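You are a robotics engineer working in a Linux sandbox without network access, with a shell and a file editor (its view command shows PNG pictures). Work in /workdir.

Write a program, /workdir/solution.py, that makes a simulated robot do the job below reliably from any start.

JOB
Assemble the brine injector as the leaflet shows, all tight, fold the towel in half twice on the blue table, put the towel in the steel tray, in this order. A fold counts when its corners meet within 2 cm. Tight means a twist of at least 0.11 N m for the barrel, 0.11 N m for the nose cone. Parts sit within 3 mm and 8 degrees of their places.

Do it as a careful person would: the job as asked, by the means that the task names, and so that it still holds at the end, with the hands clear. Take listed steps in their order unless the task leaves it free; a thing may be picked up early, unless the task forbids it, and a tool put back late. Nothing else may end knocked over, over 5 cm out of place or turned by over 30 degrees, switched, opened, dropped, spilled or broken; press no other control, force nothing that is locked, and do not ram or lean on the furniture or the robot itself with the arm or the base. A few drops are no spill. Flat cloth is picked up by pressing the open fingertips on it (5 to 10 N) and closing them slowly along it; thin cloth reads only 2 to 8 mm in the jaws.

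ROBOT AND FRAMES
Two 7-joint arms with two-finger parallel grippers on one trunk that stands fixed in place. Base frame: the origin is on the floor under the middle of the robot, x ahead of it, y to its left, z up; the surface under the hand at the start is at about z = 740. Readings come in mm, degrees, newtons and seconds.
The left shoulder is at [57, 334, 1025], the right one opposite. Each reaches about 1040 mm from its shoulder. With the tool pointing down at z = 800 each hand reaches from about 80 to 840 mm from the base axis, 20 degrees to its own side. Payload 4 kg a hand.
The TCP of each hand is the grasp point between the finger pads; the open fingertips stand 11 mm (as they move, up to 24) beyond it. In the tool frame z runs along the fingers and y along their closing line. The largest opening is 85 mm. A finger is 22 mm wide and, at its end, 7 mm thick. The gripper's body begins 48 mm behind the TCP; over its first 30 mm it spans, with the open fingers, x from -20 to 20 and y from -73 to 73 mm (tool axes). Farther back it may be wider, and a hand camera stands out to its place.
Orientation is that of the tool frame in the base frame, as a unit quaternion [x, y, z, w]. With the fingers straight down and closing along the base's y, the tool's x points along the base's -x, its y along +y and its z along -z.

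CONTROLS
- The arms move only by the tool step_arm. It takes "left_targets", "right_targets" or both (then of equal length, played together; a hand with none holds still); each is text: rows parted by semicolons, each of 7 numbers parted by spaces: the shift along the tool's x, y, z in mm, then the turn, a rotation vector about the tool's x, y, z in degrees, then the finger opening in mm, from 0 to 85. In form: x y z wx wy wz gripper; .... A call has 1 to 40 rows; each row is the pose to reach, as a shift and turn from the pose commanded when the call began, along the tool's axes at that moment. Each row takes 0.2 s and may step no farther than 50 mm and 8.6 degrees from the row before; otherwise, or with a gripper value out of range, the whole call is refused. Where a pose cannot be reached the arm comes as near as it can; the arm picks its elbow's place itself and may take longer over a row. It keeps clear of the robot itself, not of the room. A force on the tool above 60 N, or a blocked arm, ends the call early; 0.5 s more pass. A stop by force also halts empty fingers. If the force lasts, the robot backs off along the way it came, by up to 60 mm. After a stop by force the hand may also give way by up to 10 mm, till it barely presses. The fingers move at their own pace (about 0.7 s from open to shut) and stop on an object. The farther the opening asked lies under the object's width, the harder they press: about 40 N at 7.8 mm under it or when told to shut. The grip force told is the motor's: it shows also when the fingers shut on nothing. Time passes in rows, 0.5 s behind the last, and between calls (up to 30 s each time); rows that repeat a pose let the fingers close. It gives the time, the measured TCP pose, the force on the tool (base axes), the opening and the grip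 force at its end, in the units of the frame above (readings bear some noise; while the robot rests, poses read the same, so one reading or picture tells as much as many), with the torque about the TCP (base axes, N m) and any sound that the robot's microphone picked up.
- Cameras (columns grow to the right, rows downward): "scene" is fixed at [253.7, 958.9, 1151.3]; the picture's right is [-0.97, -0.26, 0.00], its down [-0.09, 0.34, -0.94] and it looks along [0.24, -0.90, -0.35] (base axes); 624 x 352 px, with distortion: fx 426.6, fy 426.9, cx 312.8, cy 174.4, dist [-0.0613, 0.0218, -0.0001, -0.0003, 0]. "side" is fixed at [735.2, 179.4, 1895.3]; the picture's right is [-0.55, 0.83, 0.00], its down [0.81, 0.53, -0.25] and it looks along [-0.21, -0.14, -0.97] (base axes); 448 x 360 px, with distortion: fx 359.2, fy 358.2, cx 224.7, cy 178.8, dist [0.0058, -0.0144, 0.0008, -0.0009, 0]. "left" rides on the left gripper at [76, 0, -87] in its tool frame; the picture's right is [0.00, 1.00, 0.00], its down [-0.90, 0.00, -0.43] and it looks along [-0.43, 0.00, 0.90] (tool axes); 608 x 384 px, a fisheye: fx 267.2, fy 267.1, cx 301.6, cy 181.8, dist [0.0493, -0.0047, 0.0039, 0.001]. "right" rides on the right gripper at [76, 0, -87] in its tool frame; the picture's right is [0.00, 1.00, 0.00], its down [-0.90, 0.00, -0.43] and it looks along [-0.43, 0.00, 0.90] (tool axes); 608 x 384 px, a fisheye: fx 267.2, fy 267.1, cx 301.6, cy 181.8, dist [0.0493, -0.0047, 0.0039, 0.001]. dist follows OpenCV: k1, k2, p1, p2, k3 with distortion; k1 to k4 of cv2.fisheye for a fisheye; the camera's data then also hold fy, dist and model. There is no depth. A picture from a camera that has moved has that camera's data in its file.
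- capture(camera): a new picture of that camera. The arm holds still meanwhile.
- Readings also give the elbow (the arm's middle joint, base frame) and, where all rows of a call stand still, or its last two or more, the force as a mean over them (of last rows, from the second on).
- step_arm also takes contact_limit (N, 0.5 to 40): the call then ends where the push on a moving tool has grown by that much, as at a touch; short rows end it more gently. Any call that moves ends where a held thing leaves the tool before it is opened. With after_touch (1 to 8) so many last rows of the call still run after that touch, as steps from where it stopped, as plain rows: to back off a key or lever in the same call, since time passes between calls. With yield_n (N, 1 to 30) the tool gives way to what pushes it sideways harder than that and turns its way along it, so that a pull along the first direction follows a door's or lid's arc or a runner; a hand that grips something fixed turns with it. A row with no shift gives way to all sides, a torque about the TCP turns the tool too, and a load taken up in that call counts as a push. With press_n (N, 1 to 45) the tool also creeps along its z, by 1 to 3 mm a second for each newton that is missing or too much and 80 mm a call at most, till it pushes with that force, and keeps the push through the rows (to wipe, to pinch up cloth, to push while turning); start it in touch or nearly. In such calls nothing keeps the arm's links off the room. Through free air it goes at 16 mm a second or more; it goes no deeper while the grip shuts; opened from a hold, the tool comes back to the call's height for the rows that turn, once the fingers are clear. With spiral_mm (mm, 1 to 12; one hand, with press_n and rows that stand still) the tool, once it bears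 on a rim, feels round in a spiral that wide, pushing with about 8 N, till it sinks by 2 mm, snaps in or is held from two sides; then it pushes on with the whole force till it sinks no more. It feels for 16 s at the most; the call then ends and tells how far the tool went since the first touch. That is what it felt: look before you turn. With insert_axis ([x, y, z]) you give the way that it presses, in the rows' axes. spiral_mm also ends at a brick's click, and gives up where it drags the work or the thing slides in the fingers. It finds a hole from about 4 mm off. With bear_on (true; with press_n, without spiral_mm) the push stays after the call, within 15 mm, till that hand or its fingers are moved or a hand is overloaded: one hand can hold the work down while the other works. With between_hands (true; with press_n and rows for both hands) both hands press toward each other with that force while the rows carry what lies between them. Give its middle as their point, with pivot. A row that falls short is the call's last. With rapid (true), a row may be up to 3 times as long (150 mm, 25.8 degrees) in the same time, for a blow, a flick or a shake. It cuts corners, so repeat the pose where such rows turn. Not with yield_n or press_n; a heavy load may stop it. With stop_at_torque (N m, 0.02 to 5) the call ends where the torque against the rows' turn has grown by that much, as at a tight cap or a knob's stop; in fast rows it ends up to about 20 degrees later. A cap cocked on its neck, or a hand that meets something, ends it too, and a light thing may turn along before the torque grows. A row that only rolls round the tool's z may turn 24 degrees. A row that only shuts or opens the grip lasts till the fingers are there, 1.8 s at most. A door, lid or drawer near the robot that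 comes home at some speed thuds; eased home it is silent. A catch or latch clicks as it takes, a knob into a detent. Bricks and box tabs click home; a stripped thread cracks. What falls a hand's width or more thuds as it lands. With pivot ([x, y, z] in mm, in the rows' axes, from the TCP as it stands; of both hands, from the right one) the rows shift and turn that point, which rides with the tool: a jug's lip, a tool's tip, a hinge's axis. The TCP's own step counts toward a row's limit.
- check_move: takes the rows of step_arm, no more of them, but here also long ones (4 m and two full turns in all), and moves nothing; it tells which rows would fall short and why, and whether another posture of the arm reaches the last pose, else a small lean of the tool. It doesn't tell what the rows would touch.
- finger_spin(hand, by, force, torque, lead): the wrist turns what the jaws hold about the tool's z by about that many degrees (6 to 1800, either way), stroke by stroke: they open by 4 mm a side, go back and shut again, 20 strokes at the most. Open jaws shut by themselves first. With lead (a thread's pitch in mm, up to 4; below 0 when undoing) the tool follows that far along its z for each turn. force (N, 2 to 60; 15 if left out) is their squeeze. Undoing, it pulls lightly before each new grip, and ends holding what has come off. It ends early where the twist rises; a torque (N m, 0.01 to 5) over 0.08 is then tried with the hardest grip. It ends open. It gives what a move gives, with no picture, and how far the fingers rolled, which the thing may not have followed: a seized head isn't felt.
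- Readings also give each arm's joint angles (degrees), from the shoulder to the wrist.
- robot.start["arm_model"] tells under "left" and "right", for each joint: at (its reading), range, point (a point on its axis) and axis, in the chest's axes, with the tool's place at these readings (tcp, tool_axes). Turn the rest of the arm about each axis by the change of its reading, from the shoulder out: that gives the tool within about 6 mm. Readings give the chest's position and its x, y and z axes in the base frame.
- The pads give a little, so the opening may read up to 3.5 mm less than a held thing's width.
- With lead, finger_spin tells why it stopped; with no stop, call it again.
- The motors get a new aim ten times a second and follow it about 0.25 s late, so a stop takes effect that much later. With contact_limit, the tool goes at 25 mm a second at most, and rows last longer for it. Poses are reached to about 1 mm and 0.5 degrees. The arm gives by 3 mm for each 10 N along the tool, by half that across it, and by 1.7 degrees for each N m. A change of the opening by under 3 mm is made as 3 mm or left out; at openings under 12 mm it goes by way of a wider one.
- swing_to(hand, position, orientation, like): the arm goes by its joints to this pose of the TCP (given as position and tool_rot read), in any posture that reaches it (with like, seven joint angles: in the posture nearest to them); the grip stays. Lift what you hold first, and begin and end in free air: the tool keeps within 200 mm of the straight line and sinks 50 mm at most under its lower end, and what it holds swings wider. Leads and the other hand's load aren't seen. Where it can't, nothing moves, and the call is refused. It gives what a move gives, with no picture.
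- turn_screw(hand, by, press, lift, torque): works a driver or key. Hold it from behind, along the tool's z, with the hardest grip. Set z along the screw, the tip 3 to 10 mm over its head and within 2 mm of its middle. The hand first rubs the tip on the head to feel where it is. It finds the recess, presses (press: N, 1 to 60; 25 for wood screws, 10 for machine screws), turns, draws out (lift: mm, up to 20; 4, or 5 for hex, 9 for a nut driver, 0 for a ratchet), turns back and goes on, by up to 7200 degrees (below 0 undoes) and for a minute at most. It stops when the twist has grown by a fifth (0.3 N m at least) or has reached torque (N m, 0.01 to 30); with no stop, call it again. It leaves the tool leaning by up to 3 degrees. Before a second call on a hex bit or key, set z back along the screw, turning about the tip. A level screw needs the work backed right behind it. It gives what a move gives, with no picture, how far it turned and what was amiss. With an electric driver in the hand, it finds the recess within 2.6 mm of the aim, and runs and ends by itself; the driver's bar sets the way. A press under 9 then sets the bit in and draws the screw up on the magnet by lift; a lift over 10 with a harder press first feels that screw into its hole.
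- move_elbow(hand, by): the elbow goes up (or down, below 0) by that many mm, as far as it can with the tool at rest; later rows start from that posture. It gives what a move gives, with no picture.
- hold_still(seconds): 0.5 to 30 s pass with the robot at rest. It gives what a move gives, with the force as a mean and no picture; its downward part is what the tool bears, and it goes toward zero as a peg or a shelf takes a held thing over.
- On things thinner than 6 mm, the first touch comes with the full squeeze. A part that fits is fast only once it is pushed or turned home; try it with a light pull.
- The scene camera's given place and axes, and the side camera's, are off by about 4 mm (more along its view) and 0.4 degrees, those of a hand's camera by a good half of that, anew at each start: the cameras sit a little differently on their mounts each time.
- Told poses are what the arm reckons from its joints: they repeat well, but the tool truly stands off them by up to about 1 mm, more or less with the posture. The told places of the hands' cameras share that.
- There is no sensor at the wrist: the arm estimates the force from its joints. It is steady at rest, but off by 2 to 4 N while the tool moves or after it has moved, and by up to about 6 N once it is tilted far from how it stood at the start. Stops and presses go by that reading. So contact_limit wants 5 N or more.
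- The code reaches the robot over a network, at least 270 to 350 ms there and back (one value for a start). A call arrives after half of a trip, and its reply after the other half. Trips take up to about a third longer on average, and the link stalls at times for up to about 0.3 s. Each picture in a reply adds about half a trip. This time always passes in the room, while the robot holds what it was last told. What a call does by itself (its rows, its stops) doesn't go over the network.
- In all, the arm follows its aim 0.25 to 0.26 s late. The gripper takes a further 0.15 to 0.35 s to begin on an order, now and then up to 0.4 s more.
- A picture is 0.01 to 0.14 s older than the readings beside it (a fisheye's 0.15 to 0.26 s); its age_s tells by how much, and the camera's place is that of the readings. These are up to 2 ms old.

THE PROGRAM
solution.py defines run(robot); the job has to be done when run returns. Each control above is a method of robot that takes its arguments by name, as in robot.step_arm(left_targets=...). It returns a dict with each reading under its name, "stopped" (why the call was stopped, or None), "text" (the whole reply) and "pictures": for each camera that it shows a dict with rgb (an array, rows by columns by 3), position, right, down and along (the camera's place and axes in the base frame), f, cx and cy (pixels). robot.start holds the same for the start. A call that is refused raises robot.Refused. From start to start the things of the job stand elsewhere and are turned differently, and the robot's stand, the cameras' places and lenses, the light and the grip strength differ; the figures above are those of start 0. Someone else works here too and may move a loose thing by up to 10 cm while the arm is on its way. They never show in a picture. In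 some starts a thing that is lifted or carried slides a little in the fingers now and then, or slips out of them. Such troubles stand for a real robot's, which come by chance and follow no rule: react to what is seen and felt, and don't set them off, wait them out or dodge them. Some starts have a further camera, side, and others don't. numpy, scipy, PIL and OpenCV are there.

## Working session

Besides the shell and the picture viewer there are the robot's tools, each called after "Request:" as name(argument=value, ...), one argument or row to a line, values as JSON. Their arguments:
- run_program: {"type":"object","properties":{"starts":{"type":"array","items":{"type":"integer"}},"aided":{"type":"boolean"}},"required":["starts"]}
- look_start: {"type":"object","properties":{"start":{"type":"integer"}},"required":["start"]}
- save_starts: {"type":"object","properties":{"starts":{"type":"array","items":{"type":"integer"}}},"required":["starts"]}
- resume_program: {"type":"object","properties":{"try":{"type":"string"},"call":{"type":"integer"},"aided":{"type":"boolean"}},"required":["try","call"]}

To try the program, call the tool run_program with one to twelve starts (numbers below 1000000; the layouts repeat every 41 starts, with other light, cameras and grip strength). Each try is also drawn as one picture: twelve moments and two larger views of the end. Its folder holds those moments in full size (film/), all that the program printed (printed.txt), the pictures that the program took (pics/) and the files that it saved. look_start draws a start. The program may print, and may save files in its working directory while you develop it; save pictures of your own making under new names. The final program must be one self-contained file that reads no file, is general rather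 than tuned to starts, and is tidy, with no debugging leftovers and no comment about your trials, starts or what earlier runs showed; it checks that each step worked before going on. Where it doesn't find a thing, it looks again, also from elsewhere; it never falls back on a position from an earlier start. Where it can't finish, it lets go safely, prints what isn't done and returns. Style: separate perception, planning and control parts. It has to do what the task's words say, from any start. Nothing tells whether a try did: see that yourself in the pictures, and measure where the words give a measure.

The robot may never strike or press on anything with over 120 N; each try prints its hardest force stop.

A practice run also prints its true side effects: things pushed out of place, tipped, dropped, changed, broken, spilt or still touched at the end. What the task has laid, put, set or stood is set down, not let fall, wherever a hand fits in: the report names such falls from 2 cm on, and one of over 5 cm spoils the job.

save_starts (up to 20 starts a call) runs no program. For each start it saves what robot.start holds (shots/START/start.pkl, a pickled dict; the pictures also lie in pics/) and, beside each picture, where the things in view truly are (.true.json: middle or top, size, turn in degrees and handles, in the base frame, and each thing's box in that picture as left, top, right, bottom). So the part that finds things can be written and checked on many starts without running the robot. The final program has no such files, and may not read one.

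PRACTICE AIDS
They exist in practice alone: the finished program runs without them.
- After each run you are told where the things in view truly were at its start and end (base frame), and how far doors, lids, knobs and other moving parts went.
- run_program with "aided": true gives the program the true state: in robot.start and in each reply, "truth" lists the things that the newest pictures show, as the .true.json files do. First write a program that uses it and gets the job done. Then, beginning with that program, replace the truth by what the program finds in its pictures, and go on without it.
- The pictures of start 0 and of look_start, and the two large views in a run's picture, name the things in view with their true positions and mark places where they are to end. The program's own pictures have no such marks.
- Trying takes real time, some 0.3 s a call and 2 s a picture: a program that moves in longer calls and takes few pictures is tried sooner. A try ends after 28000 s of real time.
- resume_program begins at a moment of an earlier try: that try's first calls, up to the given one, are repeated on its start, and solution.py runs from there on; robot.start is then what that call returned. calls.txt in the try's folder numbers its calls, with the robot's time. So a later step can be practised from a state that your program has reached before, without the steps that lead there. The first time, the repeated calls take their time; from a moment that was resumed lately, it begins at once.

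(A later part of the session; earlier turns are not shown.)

```bash
cd /workdir; cat src/a_geom.py src/b_kin.py src/c_shapes.py
```

```text
import contextlib
import copy
import dataclasses
import functools
import itertools
import math

import cv2
import numpy as np
from scipy import ndimage, spatial
from scipy.spatial.transform import Rotation

# ---------------------------------------------------------------------------
# Geometry (millimetres and degrees throughout)
# ---------------------------------------------------------------------------

X, Y, Z = np.eye(3)


def vec(*values):
    return np.array(values, float)


def unit(v):
    v = np.asarray(v, float)
    return v / max(np.linalg.norm(v), 1e-12)


def norm(v):
    return float(np.linalg.norm(v))


def wrap(angle, period=360.0):
    return (angle + period / 2) % period - period / 2


def heading(angle):
    """The level unit vector at this angle from the base's x."""
    return vec(math.cos(math.radians(angle)), math.sin(math.radians(angle)), 0)


def bearing(v):
    return math.degrees(math.atan2(v[1], v[0]))


def turn(axis, angle):
    return Rotation.from_rotvec(unit(axis) * math.radians(angle)).as_matrix()


def rotvec(R):
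    return Rotation.from_matrix(R).as_rotvec(degrees=True)


def from_rotvec(w):
    return Rotation.from_rotvec(np.asarray(w, float), degrees=True).as_matrix()


def angle_between(a, b):
    return math.degrees(math.acos(np.clip(unit(a) @ unit(b), -1, 1)))


def align(a, b):
    """The least rotation that takes direction a to direction b."""
    axis = np.cross(unit(a), unit(b))
    return np.eye(3) if norm(axis) < 1e-9 else turn(axis, angle_between(a, b))


def down(yaw=0.0, pitch=0.0):
    """Tool orientation: fingers down, the camera looking towards yaw; pitch swings the fingers that way."""
    return turn(Z, yaw) @ turn(Y, -pitch) @ np.diag([-1.0, 1.0, -1.0])


class Pose:
    def __init__(self, p, R=None):
        self.p = np.array(p, float)
        self.R = np.eye(3) if R is None else np.array(R, float)

    def __matmul__(self, other):
        if isinstance(other, Pose):
            return Pose(self.p + self.R @ other.p, self.R @ other.R)
        return np.asarray(other, float) @ self.R.T + self.p

    def inverse(self):
        return Pose(-self.R.T @ self.p, self.R.T)

    def shifted(self, shift):
        return Pose(self.p + shift, self.R)

    def turned(self, R, about=None):
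        about = self.p if about is None else about
        return Pose(about + R @ (self.p - about), R @ self.R)

    def towards(self, other, share):
        w = rotvec(self.R.T @ other.R)
        return Pose(self.p + share * (other.p - self.p), self.R @ from_rotvec(share * w))

    def gap(self, other):
        """Distance and angle to another pose."""
        return norm(other.p - self.p), norm(rotvec(self.R.T @ other.R))


def turns(axes, angles):
    """Rotation matrices for arrays of unit axes and angles."""
    return Rotation.from_rotvec(axes * np.asarray(angles, float)[..., None], degrees=True).as_matrix()


def signed_angles(a, b, axis):
    return np.degrees(np.arctan2((np.cross(a, b) * axis).sum(-1), (a * b).sum(-1)))


def units(v):
    return v / np.maximum(np.linalg.norm(v, axis=-1, keepdims=True), 1e-9)


class Kinematics:
    """One arm: shoulder, elbow and wrist, with the elbow free to swivel."""

    SWIVELS = np.arange(-100.0, 101.0, 5.0)

    def __init__(self, start, name):
        model = start["arm_model"][name]
        chest = Pose(start["chest position"], Rotation.from_matrix(np.array(start["chest axes"]).T).as_matrix())
        self.at = np.array(model["at"], float)
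        self.limits = np.array(model["range"], float)
        self.points = chest @ model["point"]
        self.axes = units(np.array(model["axis"], float) @ chest.R.T)
        self.tool = chest @ Pose(model["tcp"], Rotation.from_matrix(np.array(model["tool_axes"]).T).as_matrix())
        shoulder, elbow, wrist = self.points[[1, 3, 5]]
        self.shoulder = vec(*self.points[0, :2], shoulder[2])
        self.outward = np.sign(shoulder[1])
        self.upper, self.fore, self.hand = norm(elbow - shoulder), norm(wrist - elbow), norm(self.tool.p - wrist)
        links = [Z, unit(elbow - shoulder), unit(wrist - elbow), self.tool.R[:, 2]]
        self.senses = np.ones(7)
        self.senses[::2] = [np.sign(self.axes[2 * i] @ links[i]) for i in range(4)]
        self.senses[1::2] = [np.sign(self.axes[2 * i + 1] @ np.cross(links[i], links[i + 1])) for i in range(3)]
        self.zero = np.zeros(7)
        self.zero = self.at - self._angles(*(v[None] for v in links[1:3]), self.tool.R[None], 1.0)[0]

    def _angles(self, upper, fore, R, flip):
        """Joint angles from the directions of the links."""
        hand = R[..., 2] + 0 * fore
        hinges = [units(np.cross(Z, upper)), units(np.cross(upper, fore)), flip * units(np.cross(fore, hand))]
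        angles = [signed_angles(Y, hinges[0], Z), signed_angles(Z, upper, hinges[0]),
                  signed_angles(hinges[0], hinges[1], upper), signed_angles(upper, fore, hinges[1]),
                  signed_angles(hinges[1], hinges[2], fore), signed_angles(fore, hand, hinges[2]),
                  signed_angles(hinges[2], R[..., 1], hand)]
        return wrap(np.stack(angles, -1) * self.senses + self.zero)

    def forward(self, joints):
        """Tool positions, tool orientations and the (shoulder, elbow, wrist) points for rows of joint angles."""
        joints = np.atleast_2d(joints)
        R, p = np.tile(np.eye(3), (len(joints), 1, 1)), np.zeros((len(joints), 3))
        skeleton = []
        for i in range(7):
            if i % 2:
                skeleton.append(R @ self.points[i] + p)
            step = turns(self.axes[i], joints[:, i] - self.at[i])
            p = p + np.einsum("nij,nj->ni", R, self.points[i] - step @ self.points[i])
            R = R @ step
        return R @ self.tool.p + p, R @ self.tool.R, np.stack(skeleton, 1)

    def postures(self, poses):
        """For each pose, the joint angles of all swivels and both wrist flips, and what each costs (inf: no such)."""
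        R = np.array([pose.R for pose in poses])[:, None]
        reach = np.array([pose.p for pose in poses]) - self.hand * R[:, 0, :, 2] - self.shoulder
        span = np.linalg.norm(reach, axis=-1, keepdims=True)
        along = reach / span
        aside = units(np.cross(Z, along))
        above = np.cross(along, aside)
        lead = (self.upper ** 2 - self.fore ** 2 + span ** 2) / (2 * span)
        radius = np.sqrt(np.maximum(self.upper ** 2 - lead ** 2, 1.0))
        swivel = np.radians(self.SWIVELS)[None, :, None]
        elbow = (lead * along)[:, None] + radius[:, None] * (
            np.cos(swivel) * above[:, None] + np.sin(swivel) * self.outward * aside[:, None])
        upper, fore = units(elbow), units(reach[:, None] - elbow)
        joints = np.concatenate([self._angles(upper, fore, R, flip) for flip in (1.0, -1.0)], 1)
        room = np.minimum(joints - self.limits[:, 0], self.limits[:, 1] - joints)
        cost = (np.maximum(1 - (room - 3) / vec(25, 20, 25, 25, 35, 14, 25), 0) ** 2).sum(-1) * 3
        cost += ((np.tile(self.SWIVELS, 2) - 15) / 45) ** 2
        cost += 3 * np.maximum(1 - np.abs(joints[..., 5]) / 30, 0) ** 2 + 2.5 * (joints[..., 5] < 0)
        cost += 2 * np.maximum(1 - joints[..., 1] / 15, 0) ** 2
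        cost[(room.min(-1) < 3) | (span > self.upper + self.fore - 4)] = np.inf
        return joints, cost


def spaced(low, high, step):
    """Evenly spaced values from low to high, at most a step apart."""
    return np.linspace(low, high, int(math.ceil(abs(high - low) / step)) + 1)


def lattice(*axes):
    return np.stack(np.meshgrid(*axes, indexing="ij"), -1).reshape(-1, len(axes)).astype(float)


class Box:
    colour = None

    def __init__(self, low, high):
        self.low, self.high = np.minimum(low, high).astype(float), np.maximum(low, high).astype(float)
        self.vertices = lattice(*zip(self.low, self.high))
        self.skin = lattice(*np.linspace(self.low, self.high, 5).T)

    def distance(self, points):
        q = np.abs(points - (self.low + self.high) / 2) - (self.high - self.low) / 2
        return np.linalg.norm(np.maximum(q, 0), axis=-1) + np.minimum(q.max(-1), 0)

    def samples(self, step):
        return lattice(*(spaced(low, high, step) for low, high in zip(self.low, self.high)))


class Lathe:
    """A convex solid of revolution about z, given by (radius, height) rings."""

    CIRCLE = np.array([heading(a) for a in np.arange(0, 360, 7.5)])

    def __init__(self, *rings, at=(0.0, 0.0), colour=None):
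        self.colour = colour
        self.radii, self.heights = np.array(rings, float).T
        self.at = vec(*at, 0)
        self.vertices = self.skin = np.concatenate([self.at + r * self.CIRCLE + z * Z for r, z in rings])

    def distance(self, points):
        q = points - self.at
        radial = np.hypot(q[..., 0], q[..., 1]) - np.interp(q[..., 2], self.heights, self.radii)
        axial = np.maximum(self.heights[0] - q[..., 2], q[..., 2] - self.heights[-1])
        return np.hypot(np.maximum(radial, 0), np.maximum(axial, 0)) + np.minimum(np.maximum(radial, axial), 0)

    def samples(self, step):
        return np.concatenate([self.at + np.interp(z, self.heights, self.radii) * self.CIRCLE[::6] + z * Z
                               for z in spaced(self.heights[0], self.heights[-1], step)])


class Heap:
    """A convex solid that tapers upwards from a level outline."""

    colour = None

    def __init__(self, ring, height):
        self.vertices = self.skin = np.concatenate([ring, 0.7 * ring + 0.3 * ring.mean(0) + height * Z])
        self.planes = spatial.ConvexHull(self.vertices).equations

    def distance(self, points):
        return (points @ self.planes[:, :3].T + self.planes[:, 3]).max(-1)


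class Shape:
    """A union of convex pieces."""

    def __init__(self, *pieces):
        self.pieces = pieces
        self.vertices = np.concatenate([piece.vertices for piece in pieces])
        low, high = self.vertices.min(0), self.vertices.max(0)
        self.middle, self.height = (low + high) / 2, high[2]
        self.extent = np.linalg.norm(self.vertices - self.middle, axis=1).max()

    def distance(self, points):
        return np.min([piece.distance(points) for piece in self.pieces], axis=0)

    def samples(self, step=10.0):
        return np.concatenate([piece.samples(step) for piece in self.pieces])


class Body:
    """A shape at a pose. With play (three mm, three degrees, in the axes of frame) a fit may correct the pose."""

    def __init__(self, shape, pose, play=(0,) * 6, frame=None, colour=None):
        self.shape, self.pose, self.colour = shape, pose, colour
        self.play = np.array(play, float)
        self.frame = frame or Pose(pose @ shape.middle)

    @property
    def middle(self):
        return self.pose @ self.shape.middle

    @property
    def axis(self):
        return self.pose.R[:, 2]

    def distance(self, points):
        return self.shape.distance(self.pose.inverse() @ points)

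    def at(self, pose, play=(0,) * 6, frame=None):
        return Body(self.shape, pose, play, frame, self.colour)
```

```bash
cd /workdir; cat src/c_things.py src/d_view.py src/e_fit.py
```

```text
# ---------------------------------------------------------------------------
# The hand and the things of the job. Parts are given upright, as assembled, with z = 0 at their lower end.
# ---------------------------------------------------------------------------

TABLE_Z = 740.0
CAMERA = Pose(vec(76, 0, -87), turn(Y, -25.73) @ turn(Z, 90))


def fingertip(opening):
    """How far the fingertips stand beyond the TCP."""
    return math.sqrt(57.15 ** 2 - (opening / 2 - 5.4) ** 2) - 32.5


def hand_shape(opening):
    """The parts of a hand that can hide things from a camera."""
    half, tip = opening / 2, fingertip(opening)
    sides = [box for s in (-1, 1) for box in (
        Box((-11.5, s * half, tip - 38), (11.5, s * (half + 7.5), tip + 0.5)),
        Box((-9.5, s * half, tip - 38), (9.5, s * (half + 13), tip - 6)),
        Box((-19, s * half, tip - 62), (19, s * (half + 34), tip - 35)))]
    return Shape(*sides, Box((-20, -45, -100), (20, 45, -47)), Lathe((45, -310), (40, -100)),
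                 Box((62, -20, -118), (100, 20, -92)))


def on_table(x, y, yaw=0.0):
    return Pose(vec(x, y, TABLE_Z), turn(Z, yaw))


TABLE = Body(Shape(Box((-1500, -1500, -200), (1500, 1500, 0))), on_table(0, 0))
TABLE_TOP = Shape(Box((-350, -625, -1), (350, 625, 0)))
STAND = Shape(Box((-70, -55, 0), (40, 55, 12)),
              *(Box((8.6 * i, 22 * j, 12), (16.1 * i, 42 * j, 82.5)) for i in (-1, 1) for j in (-1, 1)),
              *(Box((-8.6, 29 * j, 12), (8.6, 42 * j, 22)) for j in (-1, 1)), Lathe((3.2, 12), (3.2, 20), at=(-52, 0)))
BOARD = Shape(Box((-155, -60, 0), (155, 60, 10)))
TRAY = Shape(Box((-127, -107, 0), (127, 107, 4)), *(Box((123 * s, -107, 0), (127 * s, 107, 25)) for s in (-1, 1)),
             *(Box((-127, 103 * s, 0), (127, 107 * s, 25)) for s in (-1, 1)))
LEAFLET_LEAN = turn(Y, -63)
LEAFLET = Shape(Box((0, -212, -4), (298, 212, 2)))


@dataclasses.dataclass(frozen=True)
class Grip:
    """A stretch along a part's z that the pads may hold."""

    low: float
    high: float
    width: float
    wing: float = 0.0  # how far out along the part's y it lies; there the pads close along x only


@dataclasses.dataclass(eq=False)
class Part:
    name: str
    colour: str
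    pieces: tuple
    grips: tuple
    seat: float  # height of its lower end over the table, once assembled
    entry: float  # the same, where it first meets what takes it
    joint: str = "loose"  # or "push", "screw"
    place: float = 0.0  # along the stand's x
    slide: float = 0.0  # the last of its way, where no hand fits in
    bore: float = 0.0  # radius of a blind hole in the lower end
    either_way_up: bool = False
    wings: bool = False  # it has a side, along its y, that has to line up with the forks

    def __post_init__(self):
        self.shape = Shape(*self.pieces)

    def at(self, pose, play=(0,) * 6, frame=None):
        return Body(self.shape, pose, play, frame, self.colour)


PLUNGER = Part("plunger", "black", (Box((-8, -28, 0), (8, 28, 16)), Lathe((4, 16), (4, 119), colour="steel")),
               (Grip(70, 119, 8),), seat=12, entry=83, wings=True)
COLLAR = Part("dose collar", "purple", (Lathe((10.5, 0), (10.5, 14)),),
              (Grip(0, 14, 21),), seat=28, entry=131, slide=26, either_way_up=True)
SPRING = Part("return spring", "steel", (Lathe((6.3, 0), (6.3, 28)),),
              (Grip(0, 28, 13.5),), seat=42, entry=131, slide=6, either_way_up=True)
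CAP = Part("winged cap", "red", (Lathe((18, 0), (18, 7)), Lathe((13.3, 7), (13.3, 15)),
                                 Box((-7.5, 18, 0), (7.5, 40, 15)), Box((-7.5, -18, 0), (7.5, -40, 15))),
           (Grip(0, 7, 36), Grip(0, 15, 15, 31), Grip(0, 15, 15, -31)), seat=70, entry=131, wings=True)
PISTON = Part("piston", "yellow", (Lathe((13, 0), (13, 16.5), (10, 19)),),
              (Grip(0, 16.5, 26),), seat=119, entry=131, joint="push", bore=4)
BARREL = Part("barrel", "steel", (Lathe((16.5, 0), (16.5, 80)),),
              (Grip(0, 80, 33),), seat=77, entry=138, joint="screw", either_way_up=True)
CONE = Part("nose cone", "green", (Lathe((20.5, 0), (20.5, 15.5), (4.5, 23)), Lathe((3.6, 23), (3.6, 32))),
            (Grip(0, 15.5, 41),), seat=145, entry=157, joint="screw")
NEEDLE = Part("needle", "brass", (Lathe((7, 0), (7, 17.5), (3, 20)), Lathe((1.9, 20), (1.9, 62), colour="steel")),
              (Grip(0, 17.5, 14),), seat=169, entry=177, joint="push")
GUARD = Part("needle guard", "orange", (Lathe((7, 0), (7, 51.5), (6, 53)),),
             (Grip(0, 51.5, 14),), seat=183, entry=231, joint="push", bore=4)
NOZZLE = Part("wide nozzle", "black", (Lathe((7.5, 0), (7.5, 20)), Lathe((3.5, 20), (3.5, 40))),
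              (Grip(0, 20, 15), Grip(23, 40, 7)), seat=12, entry=20, joint="push", place=-52)
PARTS = (PLUNGER, COLLAR, SPRING, CAP, PISTON, BARREL, CONE, NEEDLE, GUARD, NOZZLE)
PART_NAMED = {part.name: part for part in PARTS}

# ---------------------------------------------------------------------------
# Perception: pictures and colours
# ---------------------------------------------------------------------------

TABLE_BLUE = vec(0.55, 0.665, 0.82)


def over(value, level, width):
    """A soft step from 0 to 1 around the level."""
    return np.clip(0.5 + (value - level) / (2 * width), 0, 1)


def under(value, level, width):
    return 1 - over(value, level, width)


def hue_within(u, v, low, high, strength):
    """Tints whose direction in the plane of u and v lies between two angles, and that are at least so strong."""
    off = np.abs(wrap(np.degrees(np.arctan2(v, u)) - (low + high) / 2))
    return under(off, (high - low) / 2, 6) * over(np.hypot(u, v), strength, 0.3 * strength)


# u = log(red / green), v = log(blue / green), light = 1 for white.
COLOURS = {
    "blue": lambda u, v, light: hue_within(u, v, 105, 160, 0.15) * over(light, 0.22, 0.06),
    "wood": lambda u, v, light: hue_within(u, v, -80, -35, 0.14) * under(np.hypot(u, v), 0.52, 0.1),
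    "white": lambda u, v, light: under(np.hypot(u, v), 0.15, 0.06) * over(light, 0.55, 0.15),
    "purple": lambda u, v, light: hue_within(u, v, 30, 100, 0.3) * over(light, 0.11, 0.05),
    "red": lambda u, v, light: hue_within(u, v, -22, 24, 0.36) * over(light, 0.12, 0.05),
    "orange": lambda u, v, light: hue_within(u, v, -59, -26, 0.52) * over(light, 0.2, 0.06),
    "yellow": lambda u, v, light: hue_within(u, v, -102, -69, 0.56) * over(light, 0.22, 0.08),
    "brass": lambda u, v, light: hue_within(u, v, -90, -58, 0.56) * over(light, 0.12, 0.05),
    "green": lambda u, v, light: hue_within(u, v, -178, -108, 0.22) * over(light, 0.13, 0.05),
    "stripe": lambda u, v, light: over(u, 0.28, 0.17),
    "cloth": lambda u, v, light: over(u - v, -0.16, 0.12),
    "black": lambda u, v, light: under(light, 0.46, 0.1) * under(np.hypot(u, v), 0.18, 0.06),
    "steel": lambda u, v, light: under(np.hypot(u, v), 0.16, 0.06) * over(light, 0.25, 0.15),
}
GREYS = ("white", "black", "steel")


def disc(radius):
    return cv2.getStructuringElement(cv2.MORPH_ELLIPSE, (2 * radius + 1,) * 2)


class View:
    """A picture with its camera."""

    def __init__(self, picture, table_colour=None):
        self.hiding = []
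        self.rgb = np.ascontiguousarray(picture["rgb"]).astype(np.uint8)
        axes = np.array([picture["right"], picture["down"], picture["along"]], float).T
        self.pose = Pose(picture["position"], Rotation.from_matrix(axes).as_matrix())
        self.focal = vec(picture["f"], picture.get("fy", picture["f"]))
        self.centre = vec(picture["cx"], picture["cy"])
        self.dist = np.array(picture.get("dist", np.zeros(5)), float)
        self.fisheye = picture.get("model") == "fisheye"
        self.table_colour = self._table_colour(table_colour)
        self.colours = self.rgb.astype(np.float32) * np.float32(TABLE_BLUE / self.table_colour)
        smooth = cv2.GaussianBlur(self.colours, (0, 0), 0.8)
        self.light = smooth.mean(2)
        self.tint = np.log((smooth[..., ::2] + 0.02) / (smooth[..., 1:2] + 0.02))
        self.shades = cv2.GaussianBlur(self.colours, (0, 0), 0.5) @ np.float32(
            [[45, 150, 60], [45, -150, 60], [45, 0, -120]])
        self._likeness = {}

    def _table_colour(self, known):
        """The table's colour in this picture; it sets the white balance and the brightness."""
        pixels = cv2.blur(self.rgb, (5, 5))[::4, ::4].reshape(-1, 3) + 1.0
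        pixels = pixels[pixels[:, 1] > 50]
        tints = np.log(pixels[:, ::2] / pixels[:, 1:2])
        if known is not None:
            near = np.linalg.norm(tints - np.log(known[::2] / known[1]), axis=1) < 0.09
            return known * np.median(pixels[near, 1]) / known[1] if near.sum() > 600 else known
        blueness = tints[:, 1] - tints[:, 0]
        mode = np.median(tints[blueness > np.percentile(blueness, 80)], axis=0)
        for _ in range(5):
            near = np.linalg.norm(tints - mode, axis=1) < 0.1
            mode = tints[near].mean(0)
        return np.median(pixels[near], axis=0)

    def likeness(self, colour):
        """For each pixel, how much it looks like this colour (0 to 1)."""
        if colour not in self._likeness:
            self._likeness[colour] = np.float32(COLOURS[colour](self.tint[..., 0], self.tint[..., 1], self.light))
        return self._likeness[colour]

    def silhouette(self, bodies, grow=0):
        """A mask of the pixels that these bodies cover."""
        mask = np.zeros(self.light.shape, np.uint8)
        for body in bodies:
            for piece in body.shape.pieces:
                points = body.pose @ (piece.vertices if body.shape.extent < 70 else piece.skin)
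                points = points[units(points - self.pose.p) @ self.pose.R[:, 2] > 0.15]
                if len(points) > 2:
                    cv2.fillConvexPoly(mask, cv2.convexHull(np.int32(16 * self.project(points))), 1, shift=4)
        return (cv2.dilate(mask, disc(grow)) if grow else mask) > 0

    def without(self, *bodies):
        """This view with whatever these bodies cover left out."""
        view = copy.copy(self)
        view.hiding, view.open_to_view = [*self.hiding, *bodies], self.open_to_view & ~self.silhouette(bodies, 3)
        return view

    def open_to_view(self):
        """A mask of the pixels that show the room rather than a hand."""
        pixels = np.stack(np.meshgrid(*map(np.arange, self.light.shape[::-1])), -1)
        return self.shows(pixels) & ~self.silhouette(self.hiding, 4)

    def edges(self):
        """How plain an edge is (0 to 1) at each pixel, for six directions across it."""
        dx, dy = (cv2.Sobel(self.shades, cv2.CV_32F, *order, ksize=3) / 4 for order in ((1, 0), (0, 1)))
        slopes = [np.linalg.norm(c * dx + s * dy, axis=-1) for c, s, _ in np.float32([heading(a) for a in range(0, 180, 30)])]
        return np.array([cv2.GaussianBlur(np.clip((slopes[i] - 0.7 * slopes[i - 3] - 3) / 12, 0, 1), (0, 0), 0.9)
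                         for i in range(6)])

    def shows(self, pixels):
        """Which of these pixels lie in the picture."""
        inside = ((pixels > 3) & (pixels < np.array(self.rgb.shape[1::-1]) - 4)).all(-1)
        return inside & (np.linalg.norm(pixels - self.centre, axis=-1) < 0.47 * self.rgb.shape[1] + 999 * (not self.fisheye))

    def project(self, points):
        """Pixels of points given in the base frame."""
        q = (np.asarray(points, float) - self.pose.p) @ self.pose.R
        k = self.dist
        if self.fisheye:
            r = np.maximum(np.hypot(q[..., 0], q[..., 1]), 1e-9)
            t = np.arctan2(r, q[..., 2])
            t2 = t * t
            xy = q[..., :2] * (t * (1 + t2 * (k[0] + t2 * (k[1] + t2 * (k[2] + t2 * k[3])))) / r)[..., None]
        else:
            xy = np.clip(q[..., :2] / np.maximum(q[..., 2:], 1e-6), -1.6, 1.6)
            r2 = (xy ** 2).sum(-1, keepdims=True)
            xy = xy * (1 + r2 * (k[0] + r2 * k[1]))
        return xy * self.focal + self.centre

    def rays(self, pixels):
        """Unit directions in the base frame through these pixels."""
        xy = (np.asarray(pixels, float) - self.centre) / self.focal
        rd = np.maximum(np.hypot(xy[..., 0], xy[..., 1]), 1e-9)
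        k, t = self.dist, rd.copy()
        for _ in range(10):
            t2 = t * t
            t = rd / (1 + t2 * (k[0] + t2 * (k[1] + (t2 * (k[2] + t2 * k[3]) if self.fisheye else 0))))
        t = t if self.fisheye else np.arctan(t)
        q = np.concatenate([xy * (np.sin(t) / rd)[..., None], np.cos(t)[..., None]], -1)
        return q @ self.pose.R.T

    def on_level(self, pixels, z):
        """Where the rays through these pixels meet the height z."""
        d = self.rays(pixels)
        return self.pose.p + d * ((z - self.pose.p[2]) / np.minimum(d[..., 2:], -1e-3))


def hull_sides(flat):
    """Indices of a flat point set's convex hull, and each side's outward normal and offset."""
    order = cv2.convexHull(flat.astype(np.float32), returnPoints=False)[:, 0]
    sides = np.roll(flat[order], -1, axis=0) - flat[order]
    normals = units(sides[:, ::-1] * [1, -1])
    return order, normals, (normals * flat[order]).sum(1)


def outline(shape, pose, eye, hiding=(), spacing=1.3):
    """Points on a shape's silhouette as seen from the eye, the direction out of the shape at each, and whose piece."""
    towards = pose @ shape.middle - eye
    depth = norm(towards)
    frame = align(Z, towards)

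    def flatten(points):
        q = (points - eye) @ frame
        return depth * q[:, :2] / np.maximum(q[:, 2:], 5.0)

    corners = [pose @ piece.vertices for piece in shape.pieces]
    hulls = [hull_sides(flatten(c)) for c in corners]
    points, outwards, owners = [], [], []
    for i, (vertices, (order, normals, _)) in enumerate(zip(corners, hulls)):
        ring = vertices[np.append(order, order[0])]
        run = np.append(0, np.cumsum(np.linalg.norm(np.diff(flatten(ring), axis=0), axis=1)))
        stops = np.arange(spacing / 2, run[-1], spacing)
        found = np.stack([np.interp(stops, run, ring[:, k]) for k in range(3)], 1)
        out = normals[np.searchsorted(run, stops) - 1]
        probe = flatten(found) + 0.8 * out
        keep = np.ones(len(found), bool)
        for j, (_, other, offsets) in enumerate(hulls):
            if j != i:
                keep &= (probe @ other.T - offsets).max(1) > 0
        points.append(found[keep])
        outwards.append(out[keep] @ frame[:, :2].T)
        owners.append(np.full(keep.sum(), i))
    points, outwards, owners = map(np.concatenate, (points, outwards, owners))
    seen = ~hidden(points + outwards, eye, hiding) & ~hidden(points - outwards, eye, hiding)
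    return points[seen], outwards[seen], owners[seen]


def hidden(points, eye, bodies):
    """Which points lie behind one of these bodies."""
    result = np.zeros(len(points), bool)
    ranges = np.linalg.norm(points - eye, axis=1)
    rays = (points - eye) / ranges[:, None]
    for body in bodies:
        inverse = body.pose.inverse()
        start, local = inverse @ eye, rays @ body.pose.R
        for piece in body.shape.pieces:
            middle = piece.vertices.mean(0)
            size = np.linalg.norm(piece.vertices - middle, axis=1).max()
            along = local @ (middle - start)
            near = ~result & (norm(middle - start) ** 2 - along ** 2 < size ** 2) & (along - size < ranges)
            if near.any():
                steps = along[near, None] + np.linspace(-size, size, int(min(size, 40)) + 4)
                inside = piece.distance(start + local[near, None] * steps[..., None]) < 0.3
                result[near] = (inside & (steps > 10) & (steps < ranges[near, None] - 2.5)).any(1)
    return result


def sample(image, pixels):
    pixels = pixels.astype(np.float32)
    return cv2.remap(image, pixels[..., 0], pixels[..., 1], cv2.INTER_LINEAR, borderMode=cv2.BORDER_REPLICATE)


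class Sighting:
    """A body in a view. The view's pose may be corrected through a mount."""

    STEP = 0.5

    def __init__(self, view, body, mount=None, hiding=(), spacing=1.3, weight=1.0):
        self.view, self.body, self.mount = view, body, mount
        self.hiding, self.spacing, self.weight = hiding, spacing, weight
        self.support = 0.0

    @property
    def camera(self):
        return self.view.pose @ self.mount.pose if self.mount else self.view.pose

    def project(self, points):
        return self.view.project((self.view.pose @ self.camera.inverse()) @ points)

    def measure(self, reach):
        """Look for the edge within reach (pixels) of each point of the predicted outline."""
        pose = self.body.pose
        points, outwards, owners = outline(self.body.shape, pose, self.camera.p, self.hiding, self.spacing)
        pixels = self.project(points)
        seen = self.view.shows(pixels)
        points, outwards, owners, pixels = points[seen], outwards[seen], owners[seen], pixels[seen]
        self.local, self.pixels = pose.inverse() @ points, pixels
        if not len(points):
            self.normals, self.edges, self.trust = pixels, pixels, np.zeros(0)
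            return
        along = units(self.project(points + 0.1 * units(np.cross(outwards, points - self.camera.p))) - pixels)
        normals = along[:, ::-1] * [1, -1]
        normals *= np.sign(((self.project(points + 0.1 * outwards) - pixels) * normals).sum(1))[:, None]
        offsets = np.arange(-reach - 2, reach + 2.01, self.STEP)
        line = pixels[:, None] + normals[:, None] * offsets[:, None]
        profile = sum(sample(self.view.shades, line + k * along[:, None]) for k in (-1, 0, 1)) / 3
        strength = np.linalg.norm(profile[:, 4:] - profile[:, :-4], axis=-1)
        score = np.minimum(strength, 30 + 0.2 * strength)[:, 2:-2]
        for i, piece in enumerate(self.body.shape.pieces):
            colour = piece.colour or self.body.colour
            if colour and (owners == i).any():
                belongs = sample(self.view.likeness(colour), line[owners == i])
                score[owners == i] *= (0.3 if colour in GREYS else 0.1) + np.clip(belongs[:, :-8] - belongs[:, 8:], 0, 1)
        peaks = (strength[:, 2:-2] >= strength[:, 1:-3]) & (strength[:, 2:-2] >= strength[:, 3:-1])
        score = score * peaks * np.exp(-0.5 * (offsets[4:-4] / reach) ** 2)
        rows, best = np.arange(len(points)), score.argmax(1)
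        before, at, after = (strength[rows, best + k] for k in (1, 2, 3))
        shift = np.clip(0.5 * (before - after) / np.minimum(before - 2 * at + after, -1e-3), -1, 1)
        self.normals = normals
        self.edges = pixels + normals * (offsets[4:-4][best] + shift * self.STEP)[:, None]
        self.trust = np.clip((score[rows, best] - 2) / 10, 0, 1)

    def linearise(self):
        """Edge errors in pixels, the points, and how a shift of each changes its error."""
        points = self.body.pose @ self.local
        pixels = self.project(points)
        slope = np.stack([((self.project(points + 0.1 * e) - pixels) * self.normals).sum(1) * 10 for e in (X, Y, Z)], 1)
        return ((pixels - self.edges) * self.normals).sum(1), points, slope


def twist_rows(points, slope, frame):
    slope = slope @ frame.R
    return np.hstack([slope, np.radians(np.cross(frame.inverse() @ points, slope))])


def fit(sightings, reaches=(6, 4, 2.5, 2, 1.5)):
    """Move the bodies and mounts, within their play, till their outlines lie on the edges in the pictures.

    Each sighting's support becomes the share of its outline that is borne out."""
    free = list({id(b): b for s in sightings for b in (s.body, s.mount) if b is not None and b.play.any()}.values())
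    slots = {id(b): slice(6 * i, 6 * i + 6) for i, b in enumerate(free)}
    stiffness = 1 / np.maximum(np.concatenate([b.play for b in free] or [[]]), 1e-4) ** 2
    origins, state = [b.pose for b in free], np.zeros(6 * len(free))
    for reach in reaches:
        for s in sightings:
            s.measure(reach)
        for _ in range(3 if free else 0):
            normal, gradient = np.diag(stiffness), stiffness * state
            for s in sightings:
                errors, points, slope = s.linearise()
                rows = np.zeros((len(errors), len(state)))
                if id(s.body) in slots:
                    rows[:, slots[id(s.body)]] = twist_rows(points, slope, s.body.frame)
                if id(s.mount) in slots:
                    rows[:, slots[id(s.mount)]] = -twist_rows(points, slope, s.view.pose @ s.mount.frame)
                weights = s.weight * s.trust / (1 + (errors / (0.35 * reach)) ** 2) ** 2
                normal, gradient = normal + rows.T @ (rows * weights[:, None]), gradient + rows.T @ (weights * errors)
            state = state - np.linalg.solve(normal, gradient)
            for body, origin in zip(free, origins):
                step = state[slots[id(body)]]
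                body.pose = body.frame @ Pose(step[:3], from_rotvec(step[3:])) @ body.frame.inverse() @ origin
    for s in sightings:
        errors = s.linearise()[0]
        s.support = float((s.trust * np.exp(-0.5 * errors ** 2)).sum() / max(len(errors), 12))
    return float(np.average([s.support for s in sightings], weights=[len(s.trust) + 1 for s in sightings]))



def loose_mount(shift, turn_by=0.0):
    """Stands for the error in a camera's pose."""
    return Body(None, Pose(np.zeros(3)), (shift,) * 3 + (turn_by,) * 3, frame=Pose(np.zeros(3)))


def camera_mount(views, opening):
    """The correction of a hand camera's told pose, from where it sees the pads of its own fingers."""
    half, tip = opening / 2, fingertip(opening) - 2.3
    pads = Shape(*(box for s in (-1, 1) for box in (Box((-11, s * half, tip - 37), (11, s * (half + 6.6), tip)),
                                                    Box((-8.9, s * (half + 5), tip - 37), (8.9, s * (half + 12.3), tip - 8)))))
    links = Shape(*(Box((-18, s * (half - 3), tip - 68), (18, s * (half + 35), tip - 31)) for s in (-1, 1)))
    best = None
    for depth in (0, -5, 5):
        mount = loose_mount(3.0)
        mount.pose = Pose(depth * Z)
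        hands = [view.pose @ CAMERA.inverse() for view in views]
        support = fit([Sighting(view, Body(pads, hand), mount, [Body(links, hand)]) for view, hand in zip(views, hands)],
                      (12, 8, 5, 3, 2, 1.5))
        if best is None or support > best[0]:
            best = support, mount.pose
    return best[1]
```

```bash
cd /workdir; cat src/f_furniture.py src/g_parts.py
```

```text
# ---------------------------------------------------------------------------
# Perception: the large things
# ---------------------------------------------------------------------------

class TopView:
    """The pictures' values laid out on a level grid over the work place; NaN where no picture shows it."""

    LOW, HIGH = vec(0, -950), vec(1300, 950)

    def __init__(self, views, values, z=TABLE_Z, step=4.0):
        self.step = step
        self.points = np.stack(np.meshgrid(*(np.arange(a, b, step) for a, b in zip(self.LOW, self.HIGH)), [z],
                                           indexing="ij"), -1)[:, :, 0]
        total, weights = 0, 0
        for view in views:
            pixels = view.project(self.points)
            weight = (sample(np.float32(view.open_to_view), pixels) > 0.9) * view.shows(pixels) / (
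                (self.points - view.pose.p) ** 2).sum(-1) ** 2
            total, weights = total + weight * sample(values(view), pixels), weights + weight
        self.values = np.where(weights > 0, total / np.maximum(weights, 1e-30), np.nan)

    def at(self, points):
        cells = np.clip(np.rint((points[..., :2] - self.LOW) / self.step), 0, np.array(self.values.shape) - 1).astype(int)
        return self.values[cells[..., 0], cells[..., 1]]


def frame_points(low, high, z, count=5):
    """Points along the sides of a level rectangle."""
    grid = lattice(*np.linspace(low, high, count).T, [z])
    return grid[(np.isclose(grid[:, :2], low) | np.isclose(grid[:, :2], high)).any(1)]


def locate(views, marks, yaws):
    """The pose on the table at which each (colour, points, sign) of the marks best agrees with the pictures."""
    layers = [(TopView(views, lambda view: sign * (2 * view.likeness(colour) - 1), TABLE_Z + z), points[points[:, 2] == z],
               len(points)) for colour, points, sign in marks for z in np.unique(points[:, 2])]

    def best(spots, yaws):
        scores = np.array([sum(np.nansum(top.at(spots[:, None] + points @ turn(Z, yaw).T), 1) / count
                               for top, points, count in layers) for yaw in yaws]) / len(marks)
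        i, j = np.unravel_index(scores.argmax(), scores.shape)
        return spots[j], yaws[i], scores[i, j]

    spot, yaw, _ = best(lattice(np.arange(250, 1050, 12), np.arange(-700, 700, 12), [0]), yaws)
    for reach in (24, 8):
        spot, yaw, score = best(spot + lattice(*[np.linspace(-reach, reach, 13)] * 2, [0]), yaw + np.linspace(-reach, reach, 9) / 4)
    return on_table(*spot[:2], yaw), score


def locate_slab(views, colour, low, high, z, yaws):
    """A rectangular thing that lies on the blue table."""
    low, high = vec(*low), vec(*high)
    inside = np.concatenate([frame_points(low + 7, high - 7, z, 7), frame_points(low + 25, high - 25, z, 4)])
    return locate(views, [(colour, inside, 1), ("blue", inside, -1), (colour, frame_points(low - 9, high + 9, z, 7), -1),
                          ("blue", frame_points(low - 14, high + 14, z, 7), 1)], yaws)


def locate_table(views):
    half = vec(350, 625)
    return locate(views, [("blue", frame_points(8 - half, half - 8, 0, 15), 1),
                          ("blue", frame_points(-8 - half, half + 8, 0, 15), -1)], np.arange(-8, 9, 2))


def locate_leaflet(views):
    sheet = lattice([8, 30, 80, 140], np.linspace(-200, 200, 11), [0])
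    beside = np.concatenate([lattice([-12], np.linspace(-200, 200, 11), [0]), lattice([10, 30, 50], (-222, 222), [0])])
    sheet, beside = (np.round(points @ LEAFLET_LEAN.T) for points in (sheet, beside))
    return locate(views, [("white", sheet, 1), ("blue", sheet, -1), ("blue", beside * [1, 1, 0] + np.maximum(beside, 0) * Z, 1)],
                  np.arange(-45, 46, 5))


def refine(body, views, play, hiding=(), reaches=(7, 5, 3, 2)):
    """The body moved on to its outline in the pictures, and how well they bear it out."""
    body = body.at(body.pose, play)
    support = fit([Sighting(view, body, hiding=[*view.hiding, *hiding], spacing=max(1.3, body.shape.extent / 30))
                   for view in views], reaches)
    return body.at(body.pose), support


def find_stand(views, hiding=()):
    plate, score = locate_slab(views, "white", (-55, -55), (55, 55), 12, np.arange(-45, 45, 9))
    options = [Body(STAND, plate @ Pose(np.zeros(3), turn(Z, yaw)) @ Pose(15 * X), colour="white") for yaw in (0, 90, 180, 270)]
    return max((refine(body, views, (8, 8, 0, 0, 0, 5), hiding) for body in options), key=lambda found: found[1])[0], score


def heap_round(points, height):
    """The towel as a heap over these points of the table."""
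    ring = cv2.approxPolyDP(cv2.convexHull(np.float32(points[:, :2])), 3, True)[:, 0]
    middle = (ring.min(0) + ring.max(0)) / 2
    return Body(Shape(Heap(np.pad(ring - middle, ((0, 0), (0, 1))), height)), on_table(*middle))


def find_towel(views, things):
    """The towel, by its red stripes on white, or None."""
    views = [view.without(things["leaflet"], things["stand"]) for view in views]
    stripe, white = (TopView(views, lambda view: view.likeness(colour), TABLE_Z + 12) for colour in ("stripe", "white"))
    layers = [np.uint8(np.nan_to_num(top.values) > 0.45) for top in (stripe, white)]
    checked = (layers[0] | layers[1]) & cv2.dilate(layers[0], disc(5)) & cv2.dilate(layers[1], disc(3))
    checked = cv2.morphologyEx(checked & (things["table top"].distance(stripe.points) < 30), cv2.MORPH_CLOSE, disc(2))
    labels, count = ndimage.label(cv2.morphologyEx(checked, cv2.MORPH_OPEN, disc(2)))
    sizes = ndimage.sum(layers[0], labels, range(1, count + 1))
    return heap_round(stripe.points[labels == 1 + sizes.argmax()], 55) if count and sizes.max() > 100 else None


def find_furniture(views):
    """The large things by name, each with the score of its match."""
    table, score = locate_table(views)
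    found = {"table top": (refine(Body(TABLE_TOP, table, colour="blue"), views, (15, 15, 0, 0, 0, 2))[0], score)}
    board, score = locate_slab(views, "wood", (-155, -60), (155, 60), 10, np.arange(-90, 90, 5))
    found["board"] = refine(Body(BOARD, board, colour="wood"), views, (8, 8, 0, 0, 0, 3))[0], score
    tray, score = locate_slab(views, "white", (-127, -107), (127, 107), 20, np.arange(-90, 90, 6))
    found["tray"] = refine(Body(TRAY, tray, colour="steel"), views, (8, 8, 0, 0, 0, 3))[0], score
    leaflet, score = locate_leaflet([view.without(found["tray"][0]) for view in views])
    found["leaflet"] = Body(LEAFLET, leaflet @ Pose(np.zeros(3), LEAFLET_LEAN)), score
    found["stand"] = find_stand([view.without(found["tray"][0], found["leaflet"][0]) for view in views])
    return found


# ---------------------------------------------------------------------------
# Perception: the parts
# ---------------------------------------------------------------------------

def known_edges(view, bodies):
    """How far the edges of these bodies' boxes account for each of the view's edges."""
    drawn = np.zeros(view.edges.shape, np.uint8)
    for body, piece in ((body, piece) for body in bodies for piece in body.shape.pieces if isinstance(piece, Box)):
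        for i, j in ((i, i | bit) for i in range(8) for bit in (1, 2, 4) if not i & bit):
            points = body.pose @ np.linspace(piece.vertices[i], piece.vertices[j], 2 + int(body.shape.extent / 30))
            for a, b in itertools.pairwise(view.project(points)):
                if norm(b - a) < 200:
                    cv2.line(drawn[(round(bearing(b - a) / 30) + 3) % 6], np.int32(a + 0.5), np.int32(b + 0.5), 1, 5)
    return (drawn | np.roll(drawn, 1, 0) | np.roll(drawn, -1, 0)) * np.float32(0.85)


class Evidence:
    """What one view says for and against a part at each pixel, given the other things that are known."""

    def __init__(self, view, part, things):
        self.view, self.part = view, part
        others = {name: body for name, body in things.items() if name not in ("table", "table top", "board", part.name)}
        self.hiding = [*view.hiding, *(body for name, body in others.items() if name != "towel")]
        taken = view.silhouette([body for name, body in others.items() if name in PART_NAMED], 1) | ~view.open_to_view
        stand = view.silhouette([things["stand"]], 1)
        cluttered = view.silhouette([others[name] for name in ("towel", "leaflet", "tray") if name in others], 2)
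        self.edges = view.edges * view.open_to_view
        if part.colour in GREYS:
            cluttered |= ~view.silhouette([things["table top"]])
            self.edges = self.edges * (1 - known_edges(view, [things[name] for name in ("stand", "board", "table top")]))
            self.edges *= np.where(taken | cluttered, np.float32(0.25), np.float32(1))
        self.regions = {}
        for colour in {piece.colour or part.colour for piece in part.pieces}:
            region = 2 * (self.shine(stand) if colour == "steel" else view.likeness(colour)) - 1
            doubtful = cluttered if colour in GREYS else (cluttered | stand) & (region < 0)
            self.regions[colour] = np.where(taken | doubtful, np.float32(-0.1), region)

    def shine(self, stand):
        """Steel is grey or full of glints; against the stand it is the cooler of the two."""
        warmth = self.view.tint[..., 0] - self.view.tint[..., 1]
        cooler = under(warmth, np.median(warmth[stand]) - 0.045, 0.03) if stand.any() else 0
        grey = self.view.likeness("steel") * np.where(stand, np.maximum(cooler, 0.4), 1)
        return np.float32(np.maximum(grey, over(cv2.GaussianBlur(self.edges.max(0), (0, 0), 2.5), 0.65, 0.12)))

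    def scores(self, R, middles):
        """How well the part, turned as R, fits with its middle at each of these nearby points."""
        shape, view, centre = self.part.shape, self.view, middles.mean(0)
        pose = Pose(centre - R @ shape.middle, R)
        points, outwards, owners = outline(shape, pose, view.pose.p, spacing=shape.extent / 8)
        rim = view.project(points)
        normals = units(view.project(points + outwards) - rim)
        shifts = (view.project(middles) - view.project(centre))[:, None]
        height, width = view.light.shape

        def cells(pixels):
            moved = np.rint(pixels + shifts).astype(int)
            return np.clip(moved[..., 1], 0, height - 1), np.clip(moved[..., 0], 0, width - 1)

        directions = np.rint(np.degrees(np.arctan2(normals[:, 1], normals[:, 0])) / 30).astype(int) % 6
        total = self.edges[(directions, *cells(rim))].sum(1)
        for i, piece in enumerate(shape.pieces):
            region, own = self.regions[piece.colour or self.part.colour], owners == i
            core = (rim[own] + view.project(pose @ piece.vertices.mean(0))) / 2
            total += (region[cells(rim[own] - 1.6 * normals[own])] + region[cells(core)]).sum(1) / 2
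            total -= np.maximum(region[cells(rim[own] + 2.2 * normals[own])], 0).sum(1)
        return total / (2 * max(len(rim), 1))

    def ends_agree(self, body):
        """Above zero where a part with a blind hole shows a dark end and a full end where it should."""
        agreement = 0.0
        for end, side in ((0, -1), (body.shape.height, 1)):
            spots = body.pose @ (end * Z + 0.45 * self.part.bore * Lathe.CIRCLE[::6])
            facing = side * body.axis @ unit(self.view.pose.p - spots[0])
            if self.part.bore and facing > 0.2 and not hidden(spots, self.view.pose.p, self.hiding).any():
                pixels = self.view.project(np.stack([spots, body.pose @ body.shape.samples(30)[:8]]))
                own = self.view.light[self.view.silhouette([body])]
                brightness = sample(self.view.light, pixels)[0].mean() / np.percentile(own, 60) if len(own) else 0.7
                agreement += side * np.clip((brightness - 0.68) / 0.2, -1, 1) * min(facing / 0.4, 1)
        return agreement


def lies_of(part):
    """The ways in which a part may be turned where it rests, each with how unusual that is."""
    length = part.shape.extent
    lies = []
    for tilt in (0, 25, 50, 75, 90, 105, 130, 155, 180)[:5 if part.either_way_up else 9]:
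        if (part.wings and tilt not in (0, 90, 180)) or (length > 20 and part is not CONE and tilt in (25, 50, 130, 155)):
            continue
        step = 360 if tilt in (0, 180) and not part.wings else 12 if length > 25 and tilt in (0, 90, 180) else 30
        span = 180 if (part.wings and tilt != 90) or (part.either_way_up and tilt == 90) else 360
        lies += [(turn(Z, yaw) @ turn(Y, tilt), 0.03 * (tilt % 90 > 0) + 0.02 * (tilt > 110)) for yaw in range(0, span, step)]
    return lies


def level_under(point, things):
    """The height of what a thing at this point rests on."""
    tops = [things[name].pose.p[2] + things[name].shape.pieces[0].high[2] for name in ("board", "stand") if name in things
            and things[name].shape.pieces[0].distance(things[name].pose.inverse() @ vec(*point[:2], TABLE_Z + 5)) < 0]
    return max(tops, default=TABLE_Z)


def resting(part, middle, R, level):
    """The pose of a part turned as R, its middle over a point, its lowest point on a level."""
    lowest = ((part.shape.vertices - part.shape.middle) @ R[2]).min()
    return Pose(vec(*middle[:2], level - lowest) - R @ part.shape.middle, R)


def recognise(part, views, spot, things, reach):
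    """The part as it best fits the pictures within reach of a spot, and its score."""
    views = [view for view in views if sample(np.float32(view.open_to_view), view.project(spot[None, None]))[0, 0] > 0.5]
    views = sorted(views, key=lambda view: norm(view.pose.p - spot))[:3]
    if not views:
        return None, 0.0
    evidence = [Evidence(view, part, things) for view in views]
    fixed = [things[name] for name in ("table", "board", "stand") if name in things]
    offsets = lattice(*[spaced(-reach, reach, max(2, reach / 11))] * 2, (0, 11))
    guesses = []
    for R, oddness in lies_of(part):
        middles = resting(part, spot, R, TABLE_Z) @ part.shape.middle + offsets
        scores = np.mean([e.scores(R, middles) for e in evidence], axis=0) - oddness
        guesses.append((scores.max(), Pose(middles[scores.argmax()] - R @ part.shape.middle, R)))
    guesses.sort(key=lambda guess: -guess[0])

    def judged(pose, play):
        body = part.at(pose, play)
        support = fit([Sighting(e.view, body, hiding=e.hiding, spacing=max(1.0, part.shape.extent / 22)) for e in evidence],
                      (5, 3, 2, 1.5))
        score = np.mean([e.scores(body.pose.R, body.middle[None])[0] + 0.06 * e.ends_agree(body) for e in evidence])
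        gap = min(thing.distance(body.pose @ part.shape.samples(6)).min() for thing in fixed)
        return 0.6 * score + 0.4 * support - 0.03 * max(abs(gap) - 2, 0), part.at(body.pose)

    results, tried = [], []
    for rough, pose in guesses:
        if len(tried) == 4 or rough < guesses[0][0] - 0.15:
            break
        if any(angle_between(pose.R[:, 2], other.R[:, 2]) < 40 for other in tried):
            continue
        tried.append(pose)
        score, body = judged(pose, (5, 5, 4, 12, 12, 12))
        results.append((score - 0.025, body))
        tilt = angle_between(body.axis, Z)
        if abs(wrap(tilt, 90)) < 15:
            upright = round(tilt / 90) != 1
            R = align(body.axis, Z * np.sign(body.axis[2]) if upright else body.axis * [1, 1, 0]) @ body.pose.R
            results.append(judged(resting(part, body.middle, R, level_under(body.middle, things)), (5, 5, 0.3, 0, 0, 12)))
    score, body = max(results, key=lambda result: result[0])
    return body, score


def likely_spots(part, views, things, count=4):
    """Places on the table where the pictures show the part's colour."""
    evidence = {id(view): Evidence(view, part, things).regions[part.colour] for view in views}
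    top = TopView(views, lambda view: evidence[id(view)], TABLE_Z + 14, step=3.0)
    girth = np.ptp(part.pieces[0].vertices, axis=0).min()
    shown = np.maximum(np.nan_to_num(top.values), 0) * (things["table top"].distance(top.points) < 25)
    strength = ndimage.gaussian_filter(shown, girth / 8)
    spots = []
    while len(spots) < count and strength.max() > 0.15:
        peak = top.points[np.unravel_index(strength.argmax(), strength.shape)]
        near = np.linalg.norm(top.points - peak, axis=-1) < 1.4 * part.shape.extent + 8
        spots.append(np.average(top.points[near], axis=0, weights=strength[near] ** 2 + 1e-9))
        strength[near] = 0
    return spots


def search(part, views, things):
    """The best match for the part anywhere on the table, and its score."""
    spots = likely_spots(part, views, things)
    if part.colour == "steel" and "stand" in things:
        spots += [things["stand"].pose @ vec(x, y, 20) for x in (-45, 5) for y in (-30, 30)]
    best = None, 0.0
    for spot in spots:
        best = max(best, recognise(part, views, spot, things, 14 + 0.4 * part.shape.extent), key=lambda found: found[1])
        if best[1] > 0.62:
            break
    return best


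def line_up(part, held, bearer, views, things):
    """A held part and the thing that is to take it, fitted together to the holding hand's picture and a second one.

    Returns both bodies and how well the pictures bear out each."""
    pads = Pose(held.frame @ (12 * Z), held.frame.R)
    held = part.at(held.pose, (3, 0.6, 3, 1.2, 6, 2), pads)
    stand = things["stand"]
    target = stand if bearer == "stand" else things[bearer].at(things[bearer].pose, (1.2, 1.2, 1.2, 1, 1, 0))
    others = [body for name, body in things.items() if name not in ("table", "table top", "board")]
    sightings = []
    for view, mount in zip(views, (loose_mount(0.7, 0.1), loose_mount(1.5, 0.2))):
        around = [*view.hiding, *others]
        sightings.append([Sighting(view, held, mount, around, 0.8),
                          Sighting(view, target, mount, [held, *(b for b in around if b is not things[bearer])], 1.0),
                          Sighting(view, stand, mount, [held, *(b for b in around if b is not stand)], 3.0, 0.15)])
    fit(sum(sightings, []), (7, 5, 3, 2, 1.5))
    return held, target, [[s.support for s in row] for row in sightings], sightings
```

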